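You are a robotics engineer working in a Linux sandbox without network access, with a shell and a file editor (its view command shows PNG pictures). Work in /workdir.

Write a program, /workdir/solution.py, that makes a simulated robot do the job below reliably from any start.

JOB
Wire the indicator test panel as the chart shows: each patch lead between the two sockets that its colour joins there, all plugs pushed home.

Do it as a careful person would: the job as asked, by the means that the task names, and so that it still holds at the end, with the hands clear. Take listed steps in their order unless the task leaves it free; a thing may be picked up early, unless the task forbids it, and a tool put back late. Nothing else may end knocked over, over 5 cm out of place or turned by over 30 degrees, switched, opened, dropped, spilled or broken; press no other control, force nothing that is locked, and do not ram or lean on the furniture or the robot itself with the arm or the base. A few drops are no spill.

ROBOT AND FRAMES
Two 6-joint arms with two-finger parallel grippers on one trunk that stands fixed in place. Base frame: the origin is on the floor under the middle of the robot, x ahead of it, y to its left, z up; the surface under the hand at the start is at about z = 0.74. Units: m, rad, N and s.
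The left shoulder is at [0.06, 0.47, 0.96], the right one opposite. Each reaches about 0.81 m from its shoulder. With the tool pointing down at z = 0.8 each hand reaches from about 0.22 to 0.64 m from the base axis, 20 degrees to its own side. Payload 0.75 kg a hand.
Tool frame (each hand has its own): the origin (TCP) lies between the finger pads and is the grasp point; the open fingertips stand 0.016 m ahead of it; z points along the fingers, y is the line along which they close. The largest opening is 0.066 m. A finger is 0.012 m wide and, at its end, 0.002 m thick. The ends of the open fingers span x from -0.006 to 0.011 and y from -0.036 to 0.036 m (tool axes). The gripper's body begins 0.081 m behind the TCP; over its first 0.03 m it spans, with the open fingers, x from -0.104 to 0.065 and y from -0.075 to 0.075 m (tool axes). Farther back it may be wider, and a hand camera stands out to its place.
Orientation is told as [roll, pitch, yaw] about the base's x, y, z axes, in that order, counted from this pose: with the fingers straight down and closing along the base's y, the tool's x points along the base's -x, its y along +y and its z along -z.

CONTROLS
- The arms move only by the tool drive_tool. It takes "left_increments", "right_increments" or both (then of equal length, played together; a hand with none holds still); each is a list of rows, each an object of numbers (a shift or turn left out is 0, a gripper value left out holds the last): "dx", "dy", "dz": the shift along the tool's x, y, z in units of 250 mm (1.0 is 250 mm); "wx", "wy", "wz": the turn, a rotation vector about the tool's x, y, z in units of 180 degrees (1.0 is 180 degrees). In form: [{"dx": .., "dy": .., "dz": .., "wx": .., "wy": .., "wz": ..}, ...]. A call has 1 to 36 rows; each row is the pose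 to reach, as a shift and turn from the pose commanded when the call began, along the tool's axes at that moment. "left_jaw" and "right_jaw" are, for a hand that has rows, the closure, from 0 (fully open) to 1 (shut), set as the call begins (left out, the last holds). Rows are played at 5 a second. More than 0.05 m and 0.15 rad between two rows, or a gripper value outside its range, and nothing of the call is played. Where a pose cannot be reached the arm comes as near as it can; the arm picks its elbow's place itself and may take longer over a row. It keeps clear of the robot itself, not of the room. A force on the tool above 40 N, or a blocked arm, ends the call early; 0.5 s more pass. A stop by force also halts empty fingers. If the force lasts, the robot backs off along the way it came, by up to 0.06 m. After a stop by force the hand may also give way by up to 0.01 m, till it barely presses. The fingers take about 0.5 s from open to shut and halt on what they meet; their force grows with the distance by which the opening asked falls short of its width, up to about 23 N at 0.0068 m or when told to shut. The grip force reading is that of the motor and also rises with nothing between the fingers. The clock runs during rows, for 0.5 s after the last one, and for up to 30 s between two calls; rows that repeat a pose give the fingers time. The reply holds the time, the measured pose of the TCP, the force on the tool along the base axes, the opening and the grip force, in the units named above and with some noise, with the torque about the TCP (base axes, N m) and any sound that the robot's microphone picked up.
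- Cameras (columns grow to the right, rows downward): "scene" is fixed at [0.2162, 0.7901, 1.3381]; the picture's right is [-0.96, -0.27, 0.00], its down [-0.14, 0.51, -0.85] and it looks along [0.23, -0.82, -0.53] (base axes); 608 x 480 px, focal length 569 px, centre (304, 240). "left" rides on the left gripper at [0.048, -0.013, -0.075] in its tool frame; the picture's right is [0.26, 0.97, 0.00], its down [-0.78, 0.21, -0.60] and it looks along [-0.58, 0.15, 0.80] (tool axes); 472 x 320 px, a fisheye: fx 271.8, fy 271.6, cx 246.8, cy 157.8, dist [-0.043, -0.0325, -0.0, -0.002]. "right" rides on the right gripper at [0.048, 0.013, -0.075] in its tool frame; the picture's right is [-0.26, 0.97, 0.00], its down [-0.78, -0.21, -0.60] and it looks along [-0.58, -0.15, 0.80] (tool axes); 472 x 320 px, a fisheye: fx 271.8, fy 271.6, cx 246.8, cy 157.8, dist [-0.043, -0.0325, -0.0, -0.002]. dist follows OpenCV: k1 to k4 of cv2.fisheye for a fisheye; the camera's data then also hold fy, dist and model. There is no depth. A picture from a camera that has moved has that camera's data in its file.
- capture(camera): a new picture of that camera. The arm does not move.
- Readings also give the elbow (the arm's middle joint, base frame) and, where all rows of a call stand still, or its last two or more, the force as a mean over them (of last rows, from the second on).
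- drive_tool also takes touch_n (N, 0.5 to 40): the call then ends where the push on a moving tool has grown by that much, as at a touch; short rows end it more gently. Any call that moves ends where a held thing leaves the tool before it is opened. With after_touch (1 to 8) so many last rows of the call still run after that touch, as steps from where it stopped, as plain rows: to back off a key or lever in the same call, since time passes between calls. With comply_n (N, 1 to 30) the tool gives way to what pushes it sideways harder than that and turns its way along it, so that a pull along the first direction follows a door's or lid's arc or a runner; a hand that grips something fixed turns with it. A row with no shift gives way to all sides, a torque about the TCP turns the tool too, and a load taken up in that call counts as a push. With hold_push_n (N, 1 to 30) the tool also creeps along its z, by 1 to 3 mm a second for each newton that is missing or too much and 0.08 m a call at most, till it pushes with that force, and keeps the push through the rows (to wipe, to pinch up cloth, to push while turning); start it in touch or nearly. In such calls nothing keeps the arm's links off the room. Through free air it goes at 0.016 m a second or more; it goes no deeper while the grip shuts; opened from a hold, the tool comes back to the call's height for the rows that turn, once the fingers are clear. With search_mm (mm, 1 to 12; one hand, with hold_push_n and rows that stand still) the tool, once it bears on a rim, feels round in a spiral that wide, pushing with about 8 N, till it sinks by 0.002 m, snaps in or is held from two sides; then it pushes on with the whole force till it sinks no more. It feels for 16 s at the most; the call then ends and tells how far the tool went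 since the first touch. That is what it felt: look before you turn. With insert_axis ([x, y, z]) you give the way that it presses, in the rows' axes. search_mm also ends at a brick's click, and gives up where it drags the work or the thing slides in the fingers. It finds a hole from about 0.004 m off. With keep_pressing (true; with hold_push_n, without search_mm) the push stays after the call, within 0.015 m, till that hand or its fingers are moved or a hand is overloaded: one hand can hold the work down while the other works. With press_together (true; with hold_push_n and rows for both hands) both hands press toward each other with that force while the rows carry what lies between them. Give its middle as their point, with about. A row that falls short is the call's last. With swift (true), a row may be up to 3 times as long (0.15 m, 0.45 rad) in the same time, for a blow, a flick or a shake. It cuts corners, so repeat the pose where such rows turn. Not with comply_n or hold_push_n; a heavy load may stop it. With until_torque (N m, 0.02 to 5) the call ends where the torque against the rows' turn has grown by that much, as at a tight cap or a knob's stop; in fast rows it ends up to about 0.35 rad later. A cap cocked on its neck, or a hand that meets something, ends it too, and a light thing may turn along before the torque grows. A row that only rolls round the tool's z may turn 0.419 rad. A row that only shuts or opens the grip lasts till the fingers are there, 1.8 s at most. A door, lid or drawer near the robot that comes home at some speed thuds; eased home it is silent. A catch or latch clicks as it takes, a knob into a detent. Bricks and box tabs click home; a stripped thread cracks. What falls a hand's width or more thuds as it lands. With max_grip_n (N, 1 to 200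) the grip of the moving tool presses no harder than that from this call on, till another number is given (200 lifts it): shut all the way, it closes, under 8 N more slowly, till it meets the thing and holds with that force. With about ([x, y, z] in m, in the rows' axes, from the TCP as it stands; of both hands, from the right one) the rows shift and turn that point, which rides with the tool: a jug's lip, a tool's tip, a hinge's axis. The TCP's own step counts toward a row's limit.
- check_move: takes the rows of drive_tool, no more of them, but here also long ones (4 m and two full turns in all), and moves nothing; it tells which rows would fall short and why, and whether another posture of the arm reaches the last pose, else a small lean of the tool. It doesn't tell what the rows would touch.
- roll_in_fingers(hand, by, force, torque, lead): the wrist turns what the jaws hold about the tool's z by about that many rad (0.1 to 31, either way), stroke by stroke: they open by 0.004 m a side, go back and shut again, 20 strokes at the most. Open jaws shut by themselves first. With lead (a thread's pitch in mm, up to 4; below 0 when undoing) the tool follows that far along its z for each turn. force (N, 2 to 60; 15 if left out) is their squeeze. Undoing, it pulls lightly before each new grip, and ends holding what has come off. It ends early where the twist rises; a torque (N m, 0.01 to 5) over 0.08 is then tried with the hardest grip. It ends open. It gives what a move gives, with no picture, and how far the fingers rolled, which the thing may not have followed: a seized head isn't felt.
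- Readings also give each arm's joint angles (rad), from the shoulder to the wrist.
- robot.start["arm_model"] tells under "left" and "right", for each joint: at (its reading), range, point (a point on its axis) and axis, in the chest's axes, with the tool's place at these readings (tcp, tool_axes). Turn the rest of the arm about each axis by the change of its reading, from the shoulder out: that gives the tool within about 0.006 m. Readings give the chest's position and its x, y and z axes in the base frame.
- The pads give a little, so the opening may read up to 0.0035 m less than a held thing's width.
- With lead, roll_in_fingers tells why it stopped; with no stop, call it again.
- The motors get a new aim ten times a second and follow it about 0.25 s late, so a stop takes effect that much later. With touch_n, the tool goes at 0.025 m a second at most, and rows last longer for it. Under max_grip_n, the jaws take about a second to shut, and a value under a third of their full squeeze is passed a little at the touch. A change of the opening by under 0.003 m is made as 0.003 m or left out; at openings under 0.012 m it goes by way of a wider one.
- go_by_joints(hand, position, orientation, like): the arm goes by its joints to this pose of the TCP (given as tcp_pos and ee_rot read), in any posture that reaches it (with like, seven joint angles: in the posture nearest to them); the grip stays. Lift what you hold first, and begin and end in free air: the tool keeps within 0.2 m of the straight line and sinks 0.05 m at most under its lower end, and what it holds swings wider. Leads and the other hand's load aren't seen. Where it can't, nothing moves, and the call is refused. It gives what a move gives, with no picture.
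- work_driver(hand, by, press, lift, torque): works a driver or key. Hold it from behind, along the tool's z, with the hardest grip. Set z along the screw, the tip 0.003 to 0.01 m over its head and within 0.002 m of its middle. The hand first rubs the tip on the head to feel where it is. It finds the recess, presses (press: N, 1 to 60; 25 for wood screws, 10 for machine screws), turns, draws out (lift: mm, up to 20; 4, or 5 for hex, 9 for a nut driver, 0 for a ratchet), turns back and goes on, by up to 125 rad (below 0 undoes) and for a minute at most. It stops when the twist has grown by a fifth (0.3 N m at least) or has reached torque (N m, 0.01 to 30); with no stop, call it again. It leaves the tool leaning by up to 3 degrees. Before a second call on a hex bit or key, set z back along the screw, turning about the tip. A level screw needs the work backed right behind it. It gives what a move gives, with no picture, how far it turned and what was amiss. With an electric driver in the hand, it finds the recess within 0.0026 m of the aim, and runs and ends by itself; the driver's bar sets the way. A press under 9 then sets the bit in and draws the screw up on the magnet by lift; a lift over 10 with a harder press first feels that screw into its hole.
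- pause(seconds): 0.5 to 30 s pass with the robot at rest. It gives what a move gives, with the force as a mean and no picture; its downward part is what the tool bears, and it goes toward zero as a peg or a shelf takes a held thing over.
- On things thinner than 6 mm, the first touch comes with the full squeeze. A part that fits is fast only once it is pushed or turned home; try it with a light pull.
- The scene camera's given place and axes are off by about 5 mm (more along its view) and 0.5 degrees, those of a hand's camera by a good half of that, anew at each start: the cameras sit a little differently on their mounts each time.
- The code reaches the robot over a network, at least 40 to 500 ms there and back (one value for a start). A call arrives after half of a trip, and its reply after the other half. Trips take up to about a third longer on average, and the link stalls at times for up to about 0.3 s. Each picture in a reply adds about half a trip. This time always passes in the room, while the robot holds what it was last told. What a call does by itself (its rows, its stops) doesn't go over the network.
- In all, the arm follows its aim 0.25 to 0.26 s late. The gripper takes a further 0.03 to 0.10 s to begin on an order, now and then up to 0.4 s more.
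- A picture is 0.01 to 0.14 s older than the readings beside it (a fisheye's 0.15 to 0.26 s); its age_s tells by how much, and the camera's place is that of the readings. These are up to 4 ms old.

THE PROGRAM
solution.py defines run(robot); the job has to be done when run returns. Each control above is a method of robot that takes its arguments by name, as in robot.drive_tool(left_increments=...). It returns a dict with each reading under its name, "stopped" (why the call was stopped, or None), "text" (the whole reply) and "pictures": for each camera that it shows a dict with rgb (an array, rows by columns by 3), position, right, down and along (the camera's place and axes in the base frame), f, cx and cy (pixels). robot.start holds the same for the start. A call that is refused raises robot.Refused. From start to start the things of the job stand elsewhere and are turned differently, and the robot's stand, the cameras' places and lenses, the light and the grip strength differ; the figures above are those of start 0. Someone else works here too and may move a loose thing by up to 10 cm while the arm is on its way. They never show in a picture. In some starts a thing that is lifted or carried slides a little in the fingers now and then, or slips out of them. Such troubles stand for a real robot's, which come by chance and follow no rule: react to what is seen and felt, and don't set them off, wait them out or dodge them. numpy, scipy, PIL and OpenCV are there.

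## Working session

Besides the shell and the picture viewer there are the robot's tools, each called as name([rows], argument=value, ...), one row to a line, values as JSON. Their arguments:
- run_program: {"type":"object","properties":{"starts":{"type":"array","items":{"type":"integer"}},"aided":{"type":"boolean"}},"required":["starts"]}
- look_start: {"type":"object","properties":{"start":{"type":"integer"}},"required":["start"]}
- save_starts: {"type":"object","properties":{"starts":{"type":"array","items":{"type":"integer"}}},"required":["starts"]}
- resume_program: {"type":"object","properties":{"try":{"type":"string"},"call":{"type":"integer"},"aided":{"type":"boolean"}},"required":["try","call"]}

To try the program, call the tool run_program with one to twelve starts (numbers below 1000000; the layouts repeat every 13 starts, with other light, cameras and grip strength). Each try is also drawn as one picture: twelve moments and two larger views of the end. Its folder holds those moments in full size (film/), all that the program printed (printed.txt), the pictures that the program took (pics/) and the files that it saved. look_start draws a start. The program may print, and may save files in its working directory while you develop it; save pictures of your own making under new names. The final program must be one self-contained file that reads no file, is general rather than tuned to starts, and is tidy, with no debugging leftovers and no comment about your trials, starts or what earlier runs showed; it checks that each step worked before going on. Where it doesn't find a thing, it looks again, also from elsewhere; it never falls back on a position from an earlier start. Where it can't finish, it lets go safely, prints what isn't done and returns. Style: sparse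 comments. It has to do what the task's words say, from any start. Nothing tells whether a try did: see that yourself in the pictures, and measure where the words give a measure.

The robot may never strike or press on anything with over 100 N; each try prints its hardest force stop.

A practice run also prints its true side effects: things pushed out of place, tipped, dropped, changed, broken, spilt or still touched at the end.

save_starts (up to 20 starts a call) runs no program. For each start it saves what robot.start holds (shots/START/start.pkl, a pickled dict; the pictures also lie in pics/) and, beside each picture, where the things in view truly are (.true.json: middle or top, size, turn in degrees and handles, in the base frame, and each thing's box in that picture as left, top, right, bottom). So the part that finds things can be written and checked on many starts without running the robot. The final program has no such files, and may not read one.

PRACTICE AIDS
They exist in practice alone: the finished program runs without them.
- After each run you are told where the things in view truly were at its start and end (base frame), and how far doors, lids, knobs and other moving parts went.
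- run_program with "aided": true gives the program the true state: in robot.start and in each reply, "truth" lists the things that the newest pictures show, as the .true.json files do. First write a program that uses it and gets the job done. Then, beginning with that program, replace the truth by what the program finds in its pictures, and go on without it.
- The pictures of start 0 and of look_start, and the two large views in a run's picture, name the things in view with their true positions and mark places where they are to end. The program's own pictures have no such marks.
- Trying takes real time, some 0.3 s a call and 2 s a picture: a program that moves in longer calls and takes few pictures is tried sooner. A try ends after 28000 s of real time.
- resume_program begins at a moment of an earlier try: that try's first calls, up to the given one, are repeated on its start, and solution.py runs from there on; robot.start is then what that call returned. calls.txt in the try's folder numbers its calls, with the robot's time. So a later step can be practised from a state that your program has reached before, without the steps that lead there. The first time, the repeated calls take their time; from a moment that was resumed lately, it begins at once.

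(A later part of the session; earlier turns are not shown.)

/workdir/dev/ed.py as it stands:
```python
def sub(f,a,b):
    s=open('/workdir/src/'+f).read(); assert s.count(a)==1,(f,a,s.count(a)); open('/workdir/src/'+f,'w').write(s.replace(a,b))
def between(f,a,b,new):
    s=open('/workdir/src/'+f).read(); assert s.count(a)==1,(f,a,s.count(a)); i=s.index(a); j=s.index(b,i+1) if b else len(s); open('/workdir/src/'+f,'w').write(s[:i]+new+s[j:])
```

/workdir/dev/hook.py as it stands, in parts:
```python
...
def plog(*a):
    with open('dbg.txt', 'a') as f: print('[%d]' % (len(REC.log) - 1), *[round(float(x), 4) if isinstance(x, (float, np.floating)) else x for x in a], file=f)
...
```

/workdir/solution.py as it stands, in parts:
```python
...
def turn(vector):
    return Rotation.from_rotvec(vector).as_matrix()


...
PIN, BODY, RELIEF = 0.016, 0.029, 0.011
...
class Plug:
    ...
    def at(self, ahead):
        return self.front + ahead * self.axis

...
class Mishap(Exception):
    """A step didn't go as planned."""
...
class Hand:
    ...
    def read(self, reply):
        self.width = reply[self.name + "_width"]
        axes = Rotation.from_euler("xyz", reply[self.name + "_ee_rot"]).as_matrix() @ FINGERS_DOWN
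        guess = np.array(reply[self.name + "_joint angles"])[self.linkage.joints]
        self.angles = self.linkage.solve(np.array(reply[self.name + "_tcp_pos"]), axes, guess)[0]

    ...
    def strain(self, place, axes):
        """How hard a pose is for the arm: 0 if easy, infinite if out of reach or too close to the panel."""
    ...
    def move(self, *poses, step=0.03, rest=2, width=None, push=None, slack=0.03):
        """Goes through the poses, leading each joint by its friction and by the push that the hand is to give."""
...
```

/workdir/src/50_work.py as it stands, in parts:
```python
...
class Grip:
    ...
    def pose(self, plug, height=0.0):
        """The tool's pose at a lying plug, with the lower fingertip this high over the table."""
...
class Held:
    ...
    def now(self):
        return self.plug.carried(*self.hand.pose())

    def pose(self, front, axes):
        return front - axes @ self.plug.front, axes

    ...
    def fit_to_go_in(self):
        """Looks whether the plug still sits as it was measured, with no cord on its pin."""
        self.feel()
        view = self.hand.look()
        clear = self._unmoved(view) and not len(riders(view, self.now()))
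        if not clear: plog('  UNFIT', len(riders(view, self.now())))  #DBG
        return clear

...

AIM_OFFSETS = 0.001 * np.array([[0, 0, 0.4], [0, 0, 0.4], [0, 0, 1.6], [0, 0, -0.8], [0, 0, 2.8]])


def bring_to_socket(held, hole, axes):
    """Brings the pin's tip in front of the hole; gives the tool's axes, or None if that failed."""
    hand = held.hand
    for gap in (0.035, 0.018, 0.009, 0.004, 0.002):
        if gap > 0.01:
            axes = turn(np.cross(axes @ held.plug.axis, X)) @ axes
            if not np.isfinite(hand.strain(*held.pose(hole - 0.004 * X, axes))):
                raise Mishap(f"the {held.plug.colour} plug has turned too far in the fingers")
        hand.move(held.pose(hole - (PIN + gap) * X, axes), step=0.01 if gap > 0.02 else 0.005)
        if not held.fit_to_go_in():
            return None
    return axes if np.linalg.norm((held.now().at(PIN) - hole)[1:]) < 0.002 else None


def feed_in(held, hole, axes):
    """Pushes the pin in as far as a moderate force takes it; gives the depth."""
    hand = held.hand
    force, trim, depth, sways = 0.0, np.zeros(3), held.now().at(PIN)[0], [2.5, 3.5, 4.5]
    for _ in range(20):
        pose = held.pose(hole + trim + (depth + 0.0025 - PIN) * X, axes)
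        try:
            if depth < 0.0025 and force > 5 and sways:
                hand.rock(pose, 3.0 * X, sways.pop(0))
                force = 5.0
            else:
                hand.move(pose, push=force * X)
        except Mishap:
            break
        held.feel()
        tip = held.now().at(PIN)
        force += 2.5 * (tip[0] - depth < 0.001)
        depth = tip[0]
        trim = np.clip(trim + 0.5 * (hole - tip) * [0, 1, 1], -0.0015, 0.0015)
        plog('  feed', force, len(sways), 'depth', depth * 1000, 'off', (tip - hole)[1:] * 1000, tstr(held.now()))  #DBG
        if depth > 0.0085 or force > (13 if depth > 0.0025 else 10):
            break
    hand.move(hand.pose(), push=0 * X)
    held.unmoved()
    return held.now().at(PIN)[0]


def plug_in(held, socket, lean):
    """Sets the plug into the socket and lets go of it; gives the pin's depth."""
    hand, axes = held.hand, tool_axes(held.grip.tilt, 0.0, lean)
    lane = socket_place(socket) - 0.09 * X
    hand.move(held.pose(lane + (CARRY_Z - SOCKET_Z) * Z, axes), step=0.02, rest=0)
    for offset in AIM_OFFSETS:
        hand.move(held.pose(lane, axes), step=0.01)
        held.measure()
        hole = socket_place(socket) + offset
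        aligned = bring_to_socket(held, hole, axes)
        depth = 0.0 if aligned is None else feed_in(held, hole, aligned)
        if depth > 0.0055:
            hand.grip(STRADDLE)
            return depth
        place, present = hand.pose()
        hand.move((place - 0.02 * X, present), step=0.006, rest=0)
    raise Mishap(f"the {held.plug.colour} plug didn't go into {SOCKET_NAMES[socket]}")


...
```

run_program(starts=[140,141,142,143,144,145,146,147,148,149,150,152])

```text
start 140: the program ran to its end; ended at 1659 s after 856 calls; force stops 0; side effects: none; picture: runs/027_start140/film.png
truly, at the start (base frame, m): red patch lead middle [0.331, 0.047, 0.745]; red banana plug middle [0.446, 0.132, 0.746], turned 117.0 degrees; red banana plug middle [0.451, 0.082, 0.747], turned 122.0 degrees; yellow patch lead middle [0.297, -0.076, 0.742]; yellow banana plug middle [0.428, -0.106, 0.746], turned 66.0 degrees; yellow banana plug middle [0.407, -0.153, 0.746], turned 66.0 degrees; black patch lead middle [0.282, 0.299, 0.742]; black banana plug middle [0.412, 0.264, 0.746], turned 64.0 degrees; black banana plug middle [0.389, 0.217, 0.746], turned 64.0 degrees; green patch lead middle [0.369, 0.05, 0.742]; green banana plug middle [0.497, 0.011, 0.746], turned 64.0 degrees; green banana plug middle [0.475, -0.036, 0.746], turned 62.0 degrees
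truly, at the end (base frame, m): red patch lead middle [0.412, 0.238, 0.758]; red banana plug middle [0.54, 0.307, 0.78], turned 90.0 degrees; red banana plug middle [0.54, 0.162, 0.78], turned 90.0 degrees; yellow patch lead middle [0.419, 0.128, 0.76]; yellow banana plug middle [0.54, 0.239, 0.78], turned 90.0 degrees; yellow banana plug middle [0.54, 0.017, 0.78], turned 90.0 degrees; black patch lead middle [0.419, -0.02, 0.758]; black banana plug middle [0.54, 0.094, 0.78], turned 90.0 degrees; black banana plug middle [0.54, -0.128, 0.78], turned 90.0 degrees; green patch lead middle [0.412, -0.126, 0.758]; green banana plug middle [0.54, -0.051, 0.78], turned 90.0 degrees; green banana plug middle [0.54, -0.196, 0.78], turned 90.0 degrees
All four leads are wired as the chart shows, and all plugs are home.

start 141: the program ran to its end; ended at 1500 s after 790 calls; force stops 0; side effects: none; picture: runs/027_start141/film.png
truly, at the start (base frame, m): red patch lead middle [0.339, 0.097, 0.742]; red banana plug middle [0.464, 0.145, 0.746], turned 100.0 degrees; red banana plug middle [0.473, 0.094, 0.746], turned 100.0 degrees; yellow patch lead middle [0.307, -0.196, 0.742]; yellow banana plug middle [0.414, -0.113, 0.746], turned 116.0 degrees; yellow banana plug middle [0.437, -0.16, 0.746], turned 116.0 degrees; black patch lead middle [0.32, 0.237, 0.742]; black banana plug middle [0.451, 0.267, 0.746], turned 92.0 degrees; black banana plug middle [0.453, 0.215, 0.746], turned 92.0 degrees; green patch lead middle [0.319, 0.006, 0.742]; green banana plug middle [0.445, 0.052, 0.746], turned 99.0 degrees; green banana plug middle [0.454, 0.001, 0.746], turned 99.0 degrees
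truly, at the end (base frame, m): red patch lead middle [0.412, 0.238, 0.757]; red banana plug middle [0.54, 0.306, 0.78], turned 90.0 degrees; red banana plug middle [0.54, 0.162, 0.78], turned 90.0 degrees; yellow patch lead middle [0.421, 0.134, 0.769]; yellow banana plug middle [0.54, 0.017, 0.78], turned 90.0 degrees; yellow banana plug middle [0.54, 0.239, 0.78], turned -91.0 degrees; black patch lead middle [0.419, -0.018, 0.76]; black banana plug middle [0.54, 0.093, 0.78], turned 90.0 degrees; black banana plug middle [0.54, -0.128, 0.78], turned 90.0 degrees; green patch lead middle [0.412, -0.127, 0.758]; green banana plug middle [0.54, -0.052, 0.78], turned 90.0 degrees; green banana plug middle [0.54, -0.196, 0.78], turned 90.0 degrees
All four leads are wired as the chart shows, and all plugs are home.

start 142: the program ran to its end; ended at 2164 s after 1065 calls; force stops 4, the hardest at 43 N; side effects: none; picture: runs/027_start142/film.png
truly, at the start (base frame, m): red patch lead middle [0.346, 0.093, 0.742]; red banana plug middle [0.481, 0.095, 0.746], turned 80.0 degrees; red banana plug middle [0.472, 0.044, 0.746], turned 80.0 degrees; yellow patch lead middle [0.283, -0.068, 0.742]; yellow banana plug middle [0.413, -0.106, 0.746], turned 63.0 degrees; yellow banana plug middle [0.389, -0.152, 0.746], turned 62.0 degrees; black patch lead middle [0.358, 0.363, 0.742]; black banana plug middle [0.486, 0.32, 0.746], turned 60.0 degrees; black banana plug middle [0.46, 0.275, 0.746], turned 60.0 degrees; green patch lead middle [0.366, -0.107, 0.747]; green banana plug middle [0.475, -0.028, 0.746], turned 113.0 degrees; green banana plug middle [0.494, -0.076, 0.746], turned 113.0 degrees
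truly, at the end (base frame, m): red patch lead middle [0.412, 0.234, 0.758]; red banana plug middle [0.54, 0.306, 0.78], turned 90.0 degrees; red banana plug middle [0.54, 0.162, 0.78], turned 90.0 degrees; yellow patch lead middle [0.419, 0.125, 0.758]; yellow banana plug middle [0.54, 0.238, 0.78], turned 91.0 degrees; yellow banana plug middle [0.54, 0.017, 0.78], turned 90.0 degrees; black patch lead middle [0.419, -0.019, 0.759]; black banana plug middle [0.54, 0.093, 0.78], turned 90.0 degrees; black banana plug middle [0.54, -0.128, 0.78], turned 90.0 degrees; green patch lead middle [0.419, -0.099, 0.765]; green banana plug middle [0.54, -0.052, 0.78], turned 90.0 degrees; green banana plug middle [0.54, -0.196, 0.78], turned 90.0 degrees
Setback: the left arm stopped in row 36 (left hand): the force on the tool passed its limit at 40 N (the readings are from after the stop).
Setback: the left arm stopped in row 26 (left hand): the force on the tool passed its limit at 43 N (the readings are from after the stop).
Setback: the left arm stopped in row 32 (left hand): the force on the tool passed its limit at 43 N (the readings are from after the stop).
Setback: the left arm stopped in row 26 (left hand): the force on the tool passed its limit at 40 N (the readings are from after the stop).
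Setback: the black plug didn't go into BATTERY -.
Setback: the black plug didn't go into BATTERY -.
All four leads are wired as the chart shows, and all plugs are home.

start 143: the program ran to its end; ended at 1233 s after 698 calls; force stops 0; side effects: none; picture: runs/027_start143/film.png
truly, at the start (base frame, m): red patch lead middle [0.305, 0.163, 0.742]; red banana plug middle [0.459, 0.145, 0.746], turned 83.0 degrees; red banana plug middle [0.39, 0.081, 0.746], turned 70.0 degrees; yellow patch lead middle [0.342, -0.025, 0.742]; yellow banana plug middle [0.471, -0.062, 0.746], turned 62.0 degrees; yellow banana plug middle [0.449, -0.108, 0.746], turned 61.0 degrees; black patch lead middle [0.277, 0.287, 0.742]; black banana plug middle [0.411, 0.298, 0.746], turned 84.0 degrees; black banana plug middle [0.406, 0.247, 0.746], turned 84.0 degrees; green patch lead middle [0.313, 0.061, 0.744]; green banana plug middle [0.463, 0.04, 0.746], turned 77.0 degrees; green banana plug middle [0.411, 0.007, 0.747], turned 84.0 degrees
truly, at the end (base frame, m): red patch lead middle [0.412, 0.288, 0.758]; red banana plug middle [0.54, 0.357, 0.78], turned 90.0 degrees; red banana plug middle [0.54, 0.212, 0.78], turned 90.0 degrees; yellow patch lead middle [0.419, 0.177, 0.759]; yellow banana plug middle [0.54, 0.289, 0.78], turned 90.0 degrees; yellow banana plug middle [0.54, 0.067, 0.78], turned 90.0 degrees; black patch lead middle [0.419, 0.033, 0.76]; black banana plug middle [0.54, 0.144, 0.78], turned 90.0 degrees; black banana plug middle [0.54, -0.078, 0.78], turned 91.0 degrees; green patch lead middle [0.412, -0.076, 0.758]; green banana plug middle [0.54, -0.001, 0.78], turned 90.0 degrees; green banana plug middle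 [0.54, -0.146, 0.78], turned 90.0 degrees
All four leads are wired as the chart shows, and all plugs are home.

start 144: the program ran to its end; ended at 1555 s after 830 calls; force stops 0; side effects: none; picture: runs/027_start144/film.png
truly, at the start (base frame, m): red patch lead middle [0.313, 0.061, 0.742]; red banana plug middle [0.438, 0.111, 0.746], turned 101.0 degrees; red banana plug middle [0.447, 0.06, 0.746], turned 101.0 degrees; yellow patch lead middle [0.296, -0.15, 0.743]; yellow banana plug middle [0.41, -0.08, 0.746], turned 109.0 degrees; yellow banana plug middle [0.429, -0.128, 0.746], turned 111.0 degrees; black patch lead middle [0.372, 0.348, 0.742]; black banana plug middle [0.5, 0.305, 0.746], turned 60.0 degrees; black banana plug middle [0.474, 0.26, 0.746], turned 60.0 degrees; green patch lead middle [0.362, -0.095, 0.742]; green banana plug middle [0.479, -0.028, 0.746], turned 109.0 degrees; green banana plug middle [0.496, -0.077, 0.746], turned 109.0 degrees
truly, at the end (base frame, m): red patch lead middle [0.412, 0.242, 0.759]; red banana plug middle [0.54, 0.306, 0.78], turned 90.0 degrees; red banana plug middle [0.54, 0.162, 0.78], turned 90.0 degrees; yellow patch lead middle [0.419, 0.122, 0.758]; yellow banana plug middle [0.54, 0.238, 0.78], turned 90.0 degrees; yellow banana plug middle [0.54, 0.017, 0.78], turned 90.0 degrees; black patch lead middle [0.418, -0.017, 0.76]; black banana plug middle [0.54, 0.093, 0.78], turned 90.0 degrees; black banana plug middle [0.54, -0.128, 0.78], turned 90.0 degrees; green patch lead middle [0.412, -0.124, 0.758]; green banana plug middle [0.54, -0.052, 0.78], turned 90.0 degrees; green banana plug middle [0.54, -0.196, 0.78], turned 90.0 degrees
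Setback: another lead lies between the fingers and the black plug.
Setback: the left arm didn't get where it was sent.
All four leads are wired as the chart shows, and all plugs are home.

start 145: the program ran to its end; ended at 1493 s after 808 calls; force stops 2, the hardest at 40 N; side effects: none; picture: runs/027_start145/film.png
truly, at the start (base frame, m): red patch lead middle [0.292, 0.134, 0.742]; red banana plug middle [0.42, 0.177, 0.746], turned 97.0 degrees; red banana plug middle [0.426, 0.125, 0.746], turned 96.0 degrees; yellow patch lead middle [0.371, -0.143, 0.742]; yellow banana plug middle [0.504, -0.122, 0.746], turned 88.0 degrees; yellow banana plug middle [0.502, -0.174, 0.746], turned 88.0 degrees; black patch lead middle [0.344, 0.342, 0.742]; black banana plug middle [0.477, 0.363, 0.746], turned 88.0 degrees; black banana plug middle [0.475, 0.311, 0.746], turned 88.0 degrees; green patch lead middle [0.354, 0.073, 0.744]; green banana plug middle [0.486, 0.045, 0.746], turned 68.0 degrees; green banana plug middle [0.466, -0.003, 0.746], turned 67.0 degrees
truly, at the end (base frame, m): red patch lead middle [0.412, 0.287, 0.758]; red banana plug middle [0.54, 0.356, 0.78], turned 90.0 degrees; red banana plug middle [0.54, 0.212, 0.78], turned 90.0 degrees; yellow patch lead middle [0.419, 0.178, 0.76]; yellow banana plug middle [0.54, 0.288, 0.78], turned 90.0 degrees; yellow banana plug middle [0.54, 0.066, 0.78], turned 90.0 degrees; black patch lead middle [0.419, 0.033, 0.758]; black banana plug middle [0.54, 0.143, 0.78], turned 90.0 degrees; black banana plug middle [0.54, -0.078, 0.78], turned 90.0 degrees; green patch lead middle [0.412, -0.077, 0.759]; green banana plug middle [0.54, -0.002, 0.78], turned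 90.0 degrees; green banana plug middle [0.54, -0.146, 0.78], turned 90.0 degrees
Setback: the left arm stopped in row 36 (left hand): the force on the tool passed its limit at 40 N (the readings are from after the stop).
All four leads are wired as the chart shows, and all plugs are home.

start 146: the program ran to its end; ended at 1373 s after 791 calls; force stops 0; side effects: none; picture: runs/027_start146/film.png
truly, at the start (base frame, m): red patch lead middle [0.306, 0.088, 0.742]; red banana plug middle [0.44, 0.1, 0.746], turned 84.0 degrees; red banana plug middle [0.435, 0.048, 0.746], turned 84.0 degrees; yellow patch lead middle [0.327, -0.15, 0.742]; yellow banana plug middle [0.461, -0.145, 0.746], turned 81.0 degrees; yellow banana plug middle [0.453, -0.197, 0.746], turned 81.0 degrees; black patch lead middle [0.343, 0.247, 0.742]; black banana plug middle [0.472, 0.285, 0.746], turned 95.0 degrees; black banana plug middle [0.477, 0.233, 0.746], turned 95.0 degrees; green patch lead middle [0.372, -0.047, 0.742]; green banana plug middle [0.506, -0.037, 0.746], turned 83.0 degrees; green banana plug middle [0.5, -0.089, 0.746], turned 83.0 degrees
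truly, at the end (base frame, m): red patch lead middle [0.412, 0.236, 0.757]; red banana plug middle [0.54, 0.307, 0.78], turned 90.0 degrees; red banana plug middle [0.54, 0.162, 0.78], turned 90.0 degrees; yellow patch lead middle [0.42, 0.133, 0.769]; yellow banana plug middle [0.54, 0.017, 0.78], turned 90.0 degrees; yellow banana plug middle [0.54, 0.239, 0.78], turned -91.0 degrees; black patch lead middle [0.443, -0.017, 0.763]; black banana plug middle [0.54, -0.128, 0.78], turned 90.0 degrees; black banana plug middle [0.54, 0.094, 0.78], turned 90.0 degrees; green patch lead middle [0.412, -0.126, 0.757]; green banana plug middle [0.54, -0.051, 0.78], turned 90.0 degrees; green banana plug middle [0.539, -0.196, 0.78], turned 90.0 degrees
All four leads are wired as the chart shows, and all plugs are home.

start 147: the program ran to its end; ended at 1416 s after 832 calls; force stops 0; side effects: none; picture: runs/027_start147/film.png
truly, at the start (base frame, m): red patch lead middle [0.317, 0.243, 0.742]; red banana plug middle [0.448, 0.212, 0.746], turned 64.0 degrees; red banana plug middle [0.427, 0.165, 0.746], turned 64.0 degrees; yellow patch lead middle [0.314, -0.017, 0.742]; yellow banana plug middle [0.448, -0.032, 0.746], turned 72.0 degrees; yellow banana plug middle [0.432, -0.082, 0.746], turned 72.0 degrees; black patch lead middle [0.309, 0.346, 0.742]; black banana plug middle [0.45, 0.336, 0.746], turned 83.0 degrees; black banana plug middle [0.423, 0.291, 0.746], turned 76.0 degrees; green patch lead middle [0.312, 0.095, 0.742]; green banana plug middle [0.447, 0.091, 0.746], turned 78.0 degrees; green banana plug middle [0.436, 0.041, 0.746], turned 78.0 degrees
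truly, at the end (base frame, m): red patch lead middle [0.412, 0.284, 0.759]; red banana plug middle [0.54, 0.356, 0.78], turned 90.0 degrees; red banana plug middle [0.54, 0.212, 0.78], turned 90.0 degrees; yellow patch lead middle [0.42, 0.178, 0.756]; yellow banana plug middle [0.54, 0.288, 0.78], turned 90.0 degrees; yellow banana plug middle [0.54, 0.067, 0.78], turned 90.0 degrees; black patch lead middle [0.442, 0.034, 0.763]; black banana plug middle [0.54, -0.078, 0.78], turned 90.0 degrees; black banana plug middle [0.54, 0.143, 0.78], turned 90.0 degrees; green patch lead middle [0.417, -0.09, 0.761]; green banana plug middle [0.54, -0.001, 0.78], turned 90.0 degrees; green banana plug middle [0.54, -0.147, 0.78], turned 90.0 degrees
Setback: the green plug has turned too far in the fingers.
All four leads are wired as the chart shows, and all plugs are home.

start 148: the program ran to its end; ended at 1259 s after 714 calls; force stops 0; side effects: none; picture: runs/027_start148/film.png
truly, at the start (base frame, m): red patch lead middle [0.357, -0.034, 0.742]; red banana plug middle [0.485, 0.008, 0.746], turned 97.0 degrees; red banana plug middle [0.491, -0.044, 0.746], turned 97.0 degrees; yellow patch lead middle [0.367, -0.324, 0.742]; yellow banana plug middle [0.482, -0.253, 0.746], turned 110.0 degrees; yellow banana plug middle [0.5, -0.302, 0.746], turned 110.0 degrees; black patch lead middle [0.368, 0.125, 0.742]; black banana plug middle [0.501, 0.151, 0.746], turned 90.0 degrees; black banana plug middle [0.501, 0.099, 0.746], turned 90.0 degrees; green patch lead middle [0.348, -0.142, 0.742]; green banana plug middle [0.483, -0.146, 0.746], turned 77.0 degrees; green banana plug middle [0.471, -0.196, 0.746], turned 77.0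 degrees
truly, at the end (base frame, m): red patch lead middle [0.412, 0.133, 0.758]; red banana plug middle [0.54, 0.206, 0.78], turned 90.0 degrees; red banana plug middle [0.54, 0.062, 0.78], turned 90.0 degrees; yellow patch lead middle [0.419, 0.027, 0.76]; yellow banana plug middle [0.54, 0.138, 0.78], turned 90.0 degrees; yellow banana plug middle [0.54, -0.083, 0.78], turned 90.0 degrees; black patch lead middle [0.419, -0.12, 0.758]; black banana plug middle [0.54, -0.007, 0.78], turned 90.0 degrees; black banana plug middle [0.54, -0.228, 0.78], turned 90.0 degrees; green patch lead middle [0.412, -0.225, 0.76]; green banana plug middle [0.54, -0.152, 0.78], turned 90.0 degrees; green banana plug middle [0.54, -0.297, 0.78], turned 90.0 degrees
All four leads are wired as the chart shows, and all plugs are home.

start 149: the program ran to its end; ended at 1359 s after 768 calls; force stops 0; side effects: none; picture: runs/027_start149/film.png
truly, at the start (base frame, m): red patch lead middle [0.341, 0.098, 0.743]; red banana plug middle [0.467, 0.158, 0.746], turned 104.0 degrees; red banana plug middle [0.472, 0.105, 0.746], turned 106.0 degrees; yellow patch lead middle [0.298, -0.153, 0.742]; yellow banana plug middle [0.419, -0.093, 0.746], turned 105.0 degrees; yellow banana plug middle [0.432, -0.143, 0.746], turned 105.0 degrees; black patch lead middle [0.343, 0.327, 0.742]; black banana plug middle [0.477, 0.311, 0.746], turned 72.0 degrees; black banana plug middle [0.461, 0.261, 0.746], turned 72.0 degrees; green patch lead middle [0.354, 0.014, 0.743]; green banana plug middle [0.485, 0.026, 0.746], turned 84.0 degrees; green banana plug middle [0.486, -0.026, 0.746], turned 84.0 degrees
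truly, at the end (base frame, m): red patch lead middle [0.412, 0.237, 0.76]; red banana plug middle [0.54, 0.307, 0.78], turned 90.0 degrees; red banana plug middle [0.54, 0.162, 0.78], turned 90.0 degrees; yellow patch lead middle [0.419, 0.131, 0.759]; yellow banana plug middle [0.54, 0.239, 0.78], turned 90.0 degrees; yellow banana plug middle [0.54, 0.017, 0.78], turned 90.0 degrees; black patch lead middle [0.418, -0.018, 0.76]; black banana plug middle [0.54, 0.094, 0.78], turned 90.0 degrees; black banana plug middle [0.54, -0.128, 0.78], turned 90.0 degrees; green patch lead middle [0.412, -0.127, 0.758]; green banana plug middle [0.54, -0.051, 0.78], turned 90.0 degrees; green banana plug middle [0.54, -0.196, 0.78], turned 90.0 degrees
Setback: the red plug has turned too far in the fingers.
All four leads are wired as the chart shows, and all plugs are home.

start 150: the program ran to its end; ended at 1568 s after 739 calls; force stops 0; side effects: none; picture: runs/027_start150/film.png
truly, at the start (base frame, m): red patch lead middle [0.341, 0.058, 0.744]; red banana plug middle [0.427, 0.161, 0.747], turned 127.0 degrees; red banana plug middle [0.467, 0.112, 0.747], turned 121.0 degrees; yellow patch lead middle [0.292, -0.174, 0.742]; yellow banana plug middle [0.421, -0.135, 0.746], turned 96.0 degrees; yellow banana plug middle [0.426, -0.187, 0.746], turned 96.0 degrees; black patch lead middle [0.295, 0.246, 0.742]; black banana plug middle [0.423, 0.287, 0.746], turned 97.0 degrees; black banana plug middle [0.429, 0.236, 0.746], turned 97.0 degrees; green patch lead middle [0.355, 0.094, 0.743]; green banana plug middle [0.484, 0.052, 0.746], turned 61.0 degrees; green banana plug middle [0.458, 0.006, 0.747], turned 61.0 degrees
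truly, at the end (base frame, m): red patch lead middle [0.412, 0.238, 0.758]; red banana plug middle [0.54, 0.306, 0.78], turned 90.0 degrees; red banana plug middle [0.54, 0.161, 0.78], turned 90.0 degrees; yellow patch lead middle [0.419, 0.128, 0.758]; yellow banana plug middle [0.54, 0.238, 0.78], turned 90.0 degrees; yellow banana plug middle [0.54, 0.017, 0.78], turned 90.0 degrees; black patch lead middle [0.418, -0.019, 0.76]; black banana plug middle [0.54, 0.093, 0.78], turned 90.0 degrees; black banana plug middle [0.54, -0.128, 0.78], turned 90.0 degrees; green patch lead middle [0.412, -0.122, 0.758]; green banana plug middle [0.54, -0.052, 0.78], turned 90.0 degrees; green banana plug middle [0.54, -0.196, 0.78], turned 90.0 degrees
All four leads are wired as the chart shows, and all plugs are home.

start 152: the program ran to its end; ended at 1175 s after 703 calls; force stops 0; side effects: none; picture: runs/027_start152/film.png
truly, at the start (base frame, m): red patch lead middle [0.273, -0.026, 0.743]; red banana plug middle [0.412, 0.028, 0.746], turned 108.0 degrees; red banana plug middle [0.393, -0.039, 0.746], turned 100.0 degrees; yellow patch lead middle [0.302, -0.225, 0.742]; yellow banana plug middle [0.427, -0.274, 0.746], turned 57.0 degrees; yellow banana plug middle [0.399, -0.318, 0.746], turned 57.0 degrees; black patch lead middle [0.276, 0.108, 0.742]; black banana plug middle [0.403, 0.154, 0.746], turned 99.0 degrees; black banana plug middle [0.411, 0.102, 0.746], turned 99.0 degrees; green patch lead middle [0.315, -0.115, 0.742]; green banana plug middle [0.449, -0.134, 0.746], turned 71.0 degrees; green banana plug middle [0.432, -0.183, 0.746], turned 71.0 degrees
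truly, at the end (base frame, m): red patch lead middle [0.362, 0.137, 0.758]; red banana plug middle [0.49, 0.206, 0.78], turned 90.0 degrees; red banana plug middle [0.49, 0.062, 0.78], turned 90.0 degrees; yellow patch lead middle [0.369, 0.027, 0.76]; yellow banana plug middle [0.49, 0.138, 0.78], turned 90.0 degrees; yellow banana plug middle [0.49, -0.083, 0.78], turned 90.0 degrees; black patch lead middle [0.369, -0.121, 0.758]; black banana plug middle [0.49, -0.007, 0.78], turned 90.0 degrees; black banana plug middle [0.49, -0.228, 0.78], turned 90.0 degrees; green patch lead middle [0.361, -0.227, 0.759]; green banana plug middle [0.49, -0.152, 0.78], turned 91.0 degrees; green banana plug middle [0.49, -0.296, 0.78], turned 90.0 degrees
All four leads are wired as the chart shows, and all plugs are home.
```

```bash
cd /workdir; ls runs | tail -14 | tr '\n' ' '; echo; ls runs/027_start142 runs/027_start142/film | tr '\n' ' '; echo; md5sum solution.py; cp solution.py dev/final_027.py; head -c 900 runs/027_start142/calls.txt; grep -n -i "stop" runs/027_start142/calls.txt | head; grep -n -i "stop" runs/027_start145/calls.txt | head
```

```text
026_start133 026_start85 027_start140 027_start141 027_start142 027_start143 027_start144 027_start145 027_start146 027_start147 027_start148 027_start149 027_start150 027_start152 
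runs/027_start142: calls.txt film film.png pics printed.txt solution.py  runs/027_start142/film: 00_0s.png 01_52s.png 02_110s.png 03_201s.png 04_320s.png 05_500s.png 06_738s.png 07_915s.png 08_1135s.png 09_1471s.png 10_1819s.png 11_2164s.png 
769e7532ecc7edf1fafba5cc769b334d  solution.py
1 1.9 s go_by_joints
2 4.2 s go_by_joints
3 4.5 s capture
4 6.2 s drive_tool
5 6.5 s capture
6 8.6 s drive_tool
7 8.8 s capture
8 11.1 s drive_tool
9 11.3 s capture
10 13.9 s drive_tool
11 14.1 s capture
12 16.0 s go_by_joints
13 17.5 s drive_tool
14 17.8 s capture
15 19.8 s drive_tool
16 20.1 s capture
17 22.4 s drive_tool
18 22.6 s capture
19 25.2 s drive_tool
20 25.5 s capture
21 27.3 s go_by_joints
22 29.3 s drive_tool
23 29.6 s capture
24 31.5 s drive_tool
25 31.8 s capture
26 33.9 s drive_tool
27 34.1 s capture
28 36.4 s go_by_joints
29 38.8 s drive_tool
30 39.0 s capture
31 41.1 s drive_tool
32 41.3 s capture
33 43.4 s drive_tool
34 43.6 s capture
35 46.4 s go_by_joints
36 51.9 s drive_tool
37 52.2 s capture
38 54.1 s drive_tool
39 54.4 s capture
40 56.0 s drive_tool
41 56.3 s capture
42 58.2 s drive_tool
43 59.5 s drive_tool
44 59.8 s capture
45 61.5 s drive_tool
46 63.6 s drive_
```

View /workdir/runs/027_start142/film.png

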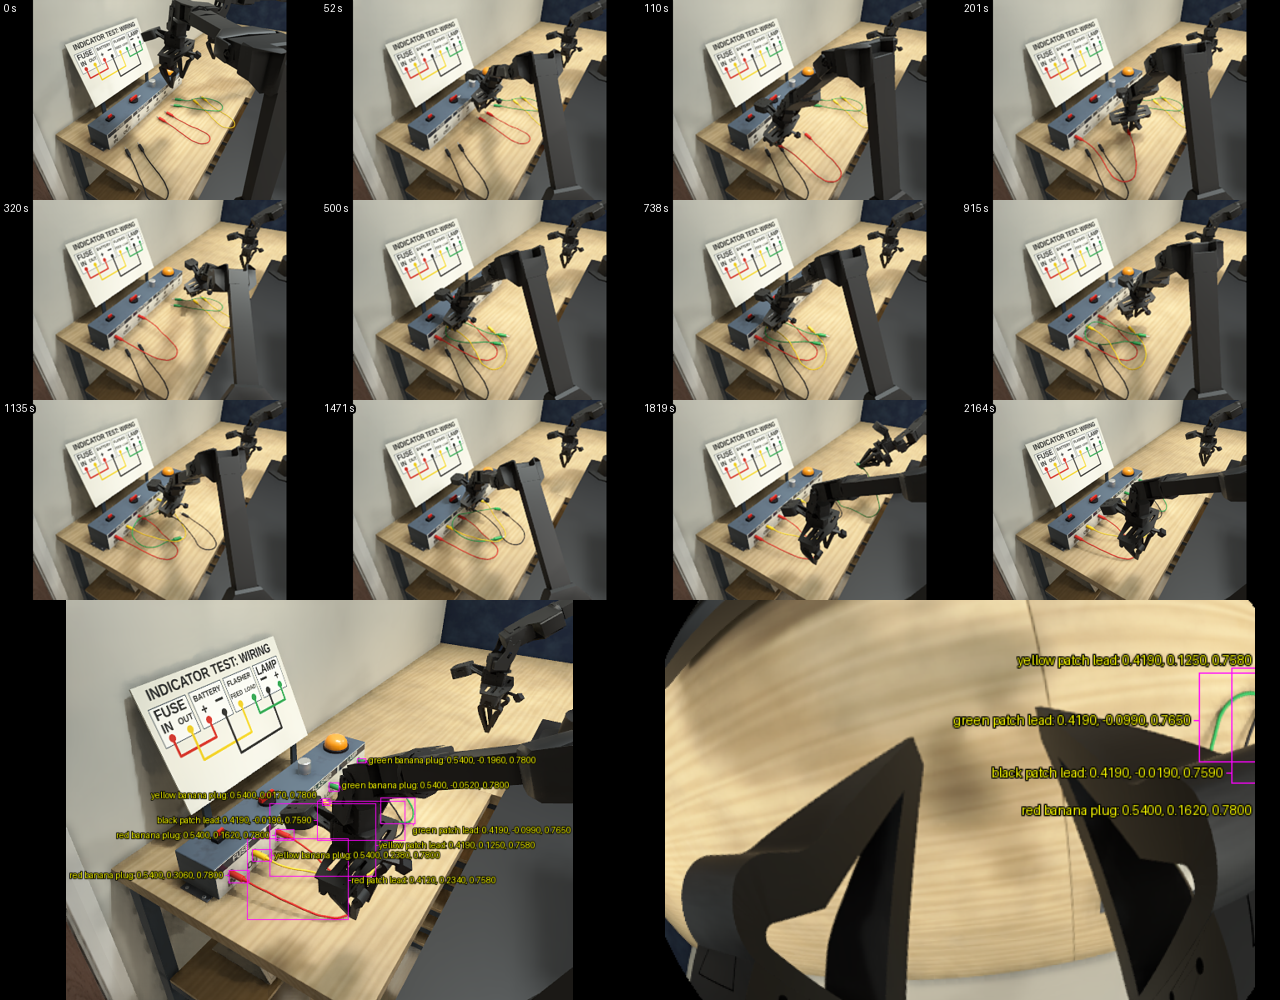

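```bash
cd /workdir; python3 - <<'E'
import glob,json,cv2,numpy as np
rows=[]
for run in ('027_start142','027_start146'):
    fs=sorted(glob.glob(f'runs/{run}/pics/*.png'),key=lambda f:int(f.split('/')[-1].split('_')[0]))
    print(run,len(fs),[f.split('/')[-1] for f in fs[-3:]])
    last=fs[-22:]
    pick=[]
    for f in last:
        j=json.load(open(f[:-4]+'.json')); pick.append((f,j['position']))
    # the lowest picture at each socket
    by={}
    for f,p in pick:
        k=(f.split('_')[-1],round(p[1]/0.04)); 
        if k not in by or p[2]<by[k][1][2]+0.003: by[k]=(f,p)
    sel=sorted([v for v in by.values() if v[1][2]<min(p[2] for _,p in pick)+0.03],key=lambda v:-v[1][1])[:8]
    ims=[cv2.putText(cv2.resize(cv2.imread(f)[20:260,110:380],(324,288)),f.split('/')[-1][:-4],(4,14),0,0.45,(255,0,255)) for f,_ in sel]
    ims+=[0*ims[0]]*(8-len(ims)); rows+=[np.hstack(ims[:4]),np.hstack(ims[4:])]
cv2.imwrite('view/ends.png',np.vstack(rows))
E
```

```text
027_start142 325 ['1125_right.png', '1128_right.png', '1130_right.png']
027_start146 246 ['845_right.png', '848_right.png', '850_right.png']
```

View /workdir/view/ends.png

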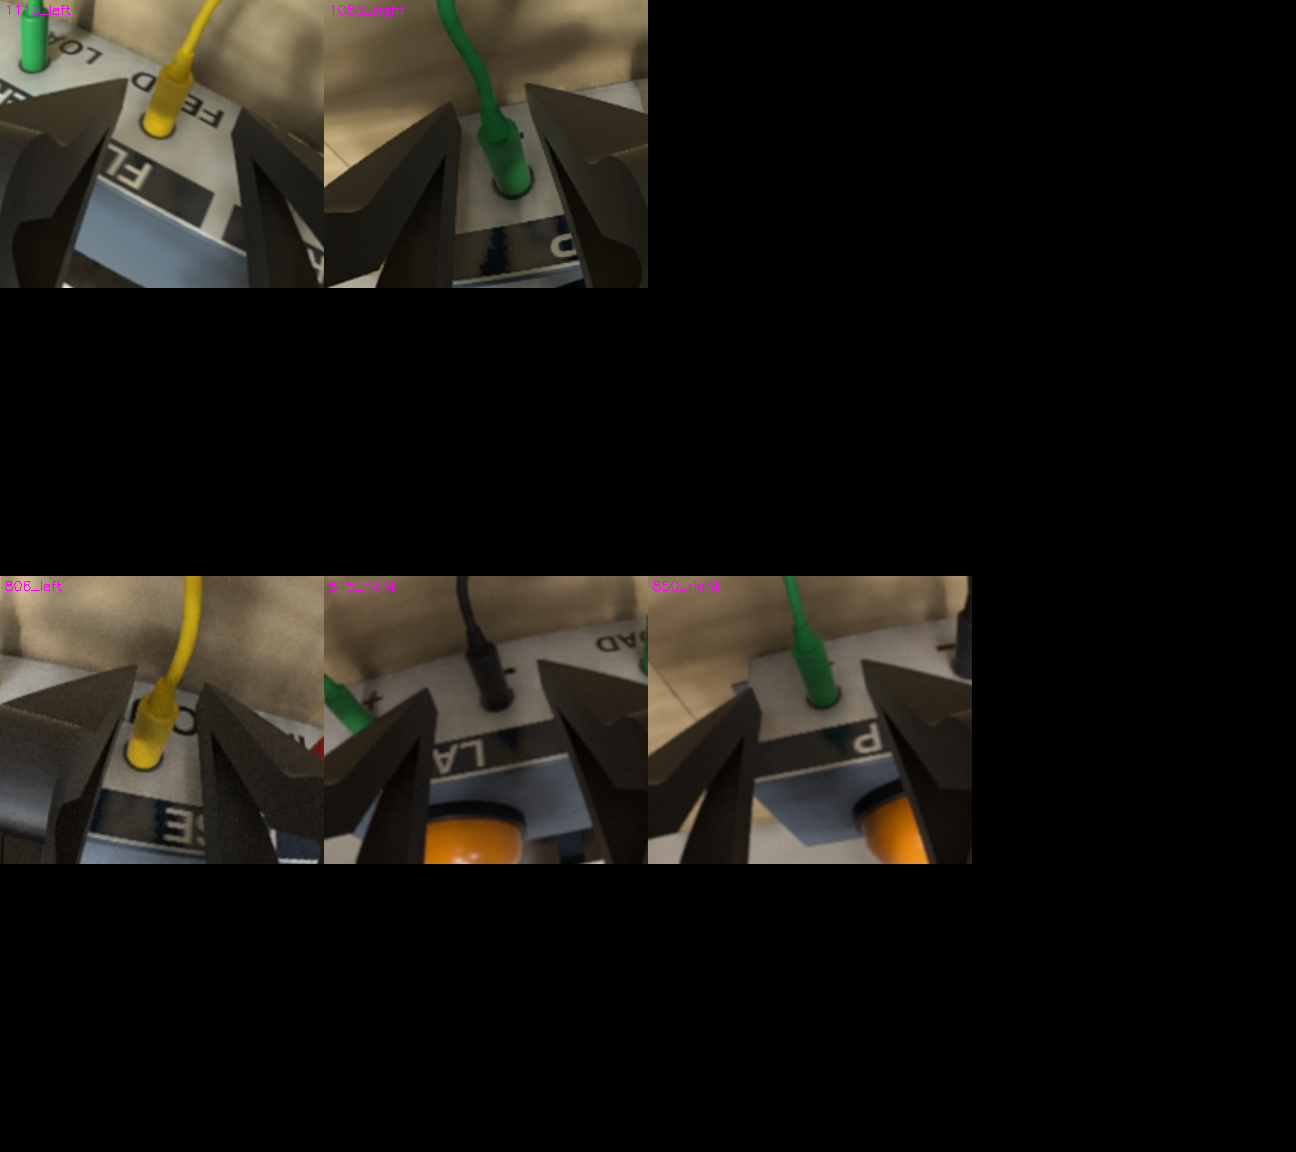

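```bash
cd /workdir; python3 - <<'E'
import glob,json,cv2,numpy as np
run='027_start142'
fs=sorted(glob.glob(f'runs/{run}/pics/*_left.png'),key=lambda f:int(f.split('/')[-1].split('_')[0]))
print(json.load(open(fs[5][:-4]+'.json')).keys())
out=[]
for f in fs:
    j=json.load(open(f[:-4]+'.json')); p=j['position']; n=int(f.split('/')[-1].split('_')[0])
    if 380<n<900: out.append('%d:%d,%d,%d'%(n,*(np.array(p)*100).round()))
print(' '.join(out))
E
awk '$2>1100 && $2<1140' runs/027_start142/calls.txt | head -3; awk '$2>1460 && $2<1480' runs/027_start142/calls.txt | head -3
```

```text
dict_keys(['position', 'right', 'down', 'along', 'f', 'cx', 'cy', 'fy', 'dist', 'model', 'age_s'])
392:42,23,90 394:45,23,88 396:44,23,85 398:44,23,85 400:45,23,85 418:33,32,99 420:33,20,100 422:33,10,99 433:35,15,87 435:35,15,84 437:35,15,83 440:35,15,81 443:35,15,83 447:38,4,84 449:42,4,84 451:44,4,84 453:45,4,84 455:45,4,84 457:46,4,84 467:47,4,84 470:47,4,84 472:44,3,85 474:44,3,85 476:44,3,84 488:45,3,84 492:33,31,100 494:33,21,100 496:33,9,99 506:42,34,88 508:42,35,85 510:42,35,84 513:42,35,82 516:42,35,84 519:39,33,87 538:38,10,85 540:42,10,85 543:38,10,84 545:42,10,85 549:38,10,85 551:42,10,85 554:38,10,86 556:42,10,86 559:38,10,85 561:42,10,86 566:36,12,84 572:42,11,90 574:45,10,88 576:44,10,87 578:45,10,89 583:33,31,100 585:33,20,100 587:33,10,99 598:37,13,87 600:37,12,84 602:37,12,83 605:37,12,81 608:37,12,84 611:40,15,86 629:39,10,85 631:42,10,85 634:38,10,84 636:42,10,85 639:39,10,85 641:42,10,85 644:39,10,85 646:42,10,85 649:39,10,85 651:42,10,85 656:39,10,83 662:42,11,90 664:45,10,88 666:44,10,87 668:45,10,89 674:33,31,100 676:33,20,99 678:33,10,99 688:39,10,87 690:39,10,84 692:39,10,83 695:39,10,81 698:39,10,83 701:40,14,85 719:39,10,85 721:42,10,85 724:38,10,84 726:42,10,85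 729:39,10,85 731:42,10,85 734:38,10,85 736:42,10,85 738:44,10,85 740:45,10,85 742:45,10,85 745:39,10,85 747:42,10,85 749:44,10,85 751:45,10,85 753:45,10,85 755:46,10,85 765:47,10,85 768:47,10,85 770:43,10,84 772:44,10,85 774:44,10,85 786:45,10,84 790:33,31,100 793:34,20,99 795:33,10,99 863:33,31,100 865:33,21,100 867:33,9,99 898:33,31,100
477 1104.1 s drive_tool
478 1106.1 s drive_tool
479 1114.1 s drive_tool
699 1461.3 s drive_tool
700 1462.7 s drive_tool
701 1464.0 s drive_tool
```

```bash
cd /workdir; python3 - <<'E'
import cv2,numpy as np
ids=[538,540,545,551,629,631,636,641,719,721,736,747]
ims=[cv2.putText(cv2.resize(cv2.imread(f'runs/027_start142/pics/{i:03d}_left.png')[20:240,130:350],(330,330),interpolation=cv2.INTER_CUBIC),str(i),(4,14),0,0.5,(255,0,255)) for i in ids]
cv2.imwrite('view/m.png',np.vstack([np.hstack(ims[i:i+4]) for i in (0,4,8)]))
E
```

```text
(no output)
```

View /workdir/view/m.png

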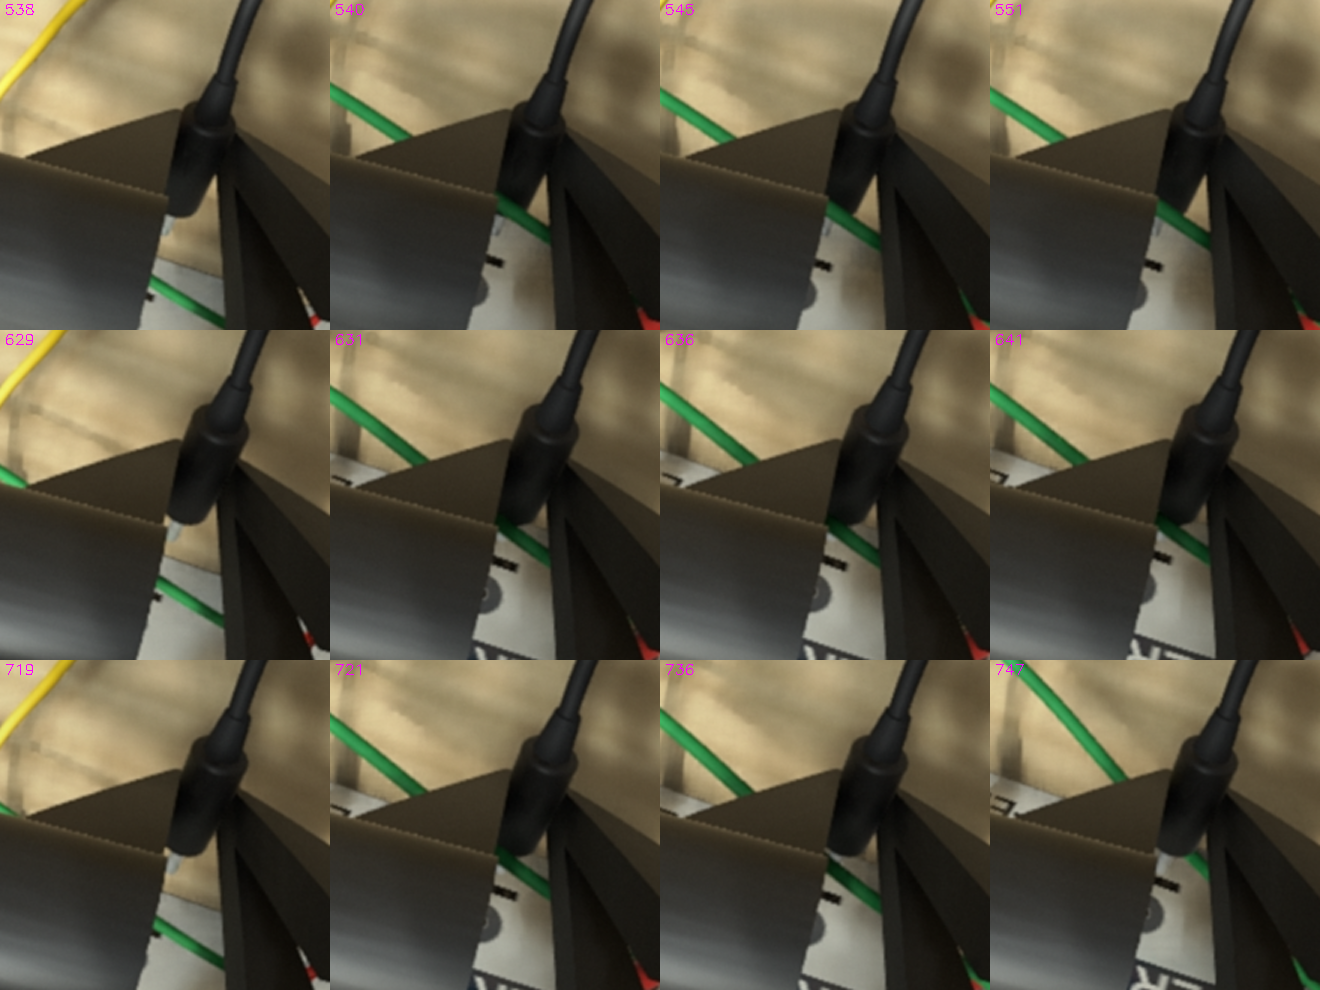

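```bash
cd /workdir; cp -r src dev/src_027; python3 - <<'E'
exec(open('/workdir/dev/ed.py').read())
f='50_work.py'
between(f,"def bring_to_socket(","def feed_in(",'''def bring_to_socket(held, hole, axes, from_above):
    """Brings the pin's tip in front of the hole; gives the tool's axes, or None if that failed."""
    hand = held.hand
    rise = OVER_CORD * from_above * Z
    if from_above:
        plog('  ABOVE')  #DBG
        hand.move(held.pose(held.now().front + rise, axes), step=0.01, rest=0)
    for gap in (0.035, 0.018, 0.009, 0.004, 0.002):
        far = gap > 0.01
        if far:
            axes = turn(np.cross(axes @ held.plug.axis, X)) @ axes
            if not np.isfinite(hand.strain(*held.pose(hole - 0.004 * X, axes))):
                raise Mishap(f"the {held.plug.colour} plug has turned too far in the fingers")
        hand.move(held.pose(hole - (PIN + gap) * X + far * rise, axes), step=0.01 if gap > 0.02 else 0.005)
        if not held.fit_to_go_in():
            return None
    return axes if np.linalg.norm((held.now().at(PIN) - hole)[1:]) < 0.002 else None


''')
sub(f,"""[0, 0, -0.8], [0, 0, 2.8]])
""","""[0, 0, -0.8], [0, 0, 2.8]])
OVER_CORD = 0.018  # A plug that comes in this much higher passes over a cord that hangs before the socket.
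""")
sub(f,"""    for offset in AIM_OFFSETS:
""","""    from_above = False
    from_above = FORCED[0]  #DBG
    for offset in AIM_OFFSETS:
""")
sub(f,"aligned = bring_to_socket(held, hole, axes)\n","aligned = bring_to_socket(held, hole, axes, from_above)\n")
sub(f,"""        place, present = hand.pose()
        hand.move((place - 0.02 * X, present), step=0.006, rest=0)
""","""        from_above = aligned is None and not from_above
        place, present = hand.pose()
        hand.move((place - 0.02 * X, present), step=0.006, rest=0)
""")
import glob,json
p=json.load(open(sorted(glob.glob('/workdir/runs/027_start142/pics/*_scene.json'))[0]))['position']; print(p)
open('/workdir/dev/forced.py','w').write(f'''
FORCED = [False]
_run0 = run
def run(robot):
    FORCED[0] = bool(np.linalg.norm(np.array(robot.start['pictures']['scene']['position']) - {p}) > 5e-4)
    plog('FORCED', FORCED)
    _run0(robot)
''')
E
dev/build.sh "dev/forced.py" && tail -1 solution.py
```

```text
[0.0902, 0.7209, 1.3689]
RESUME = None
```

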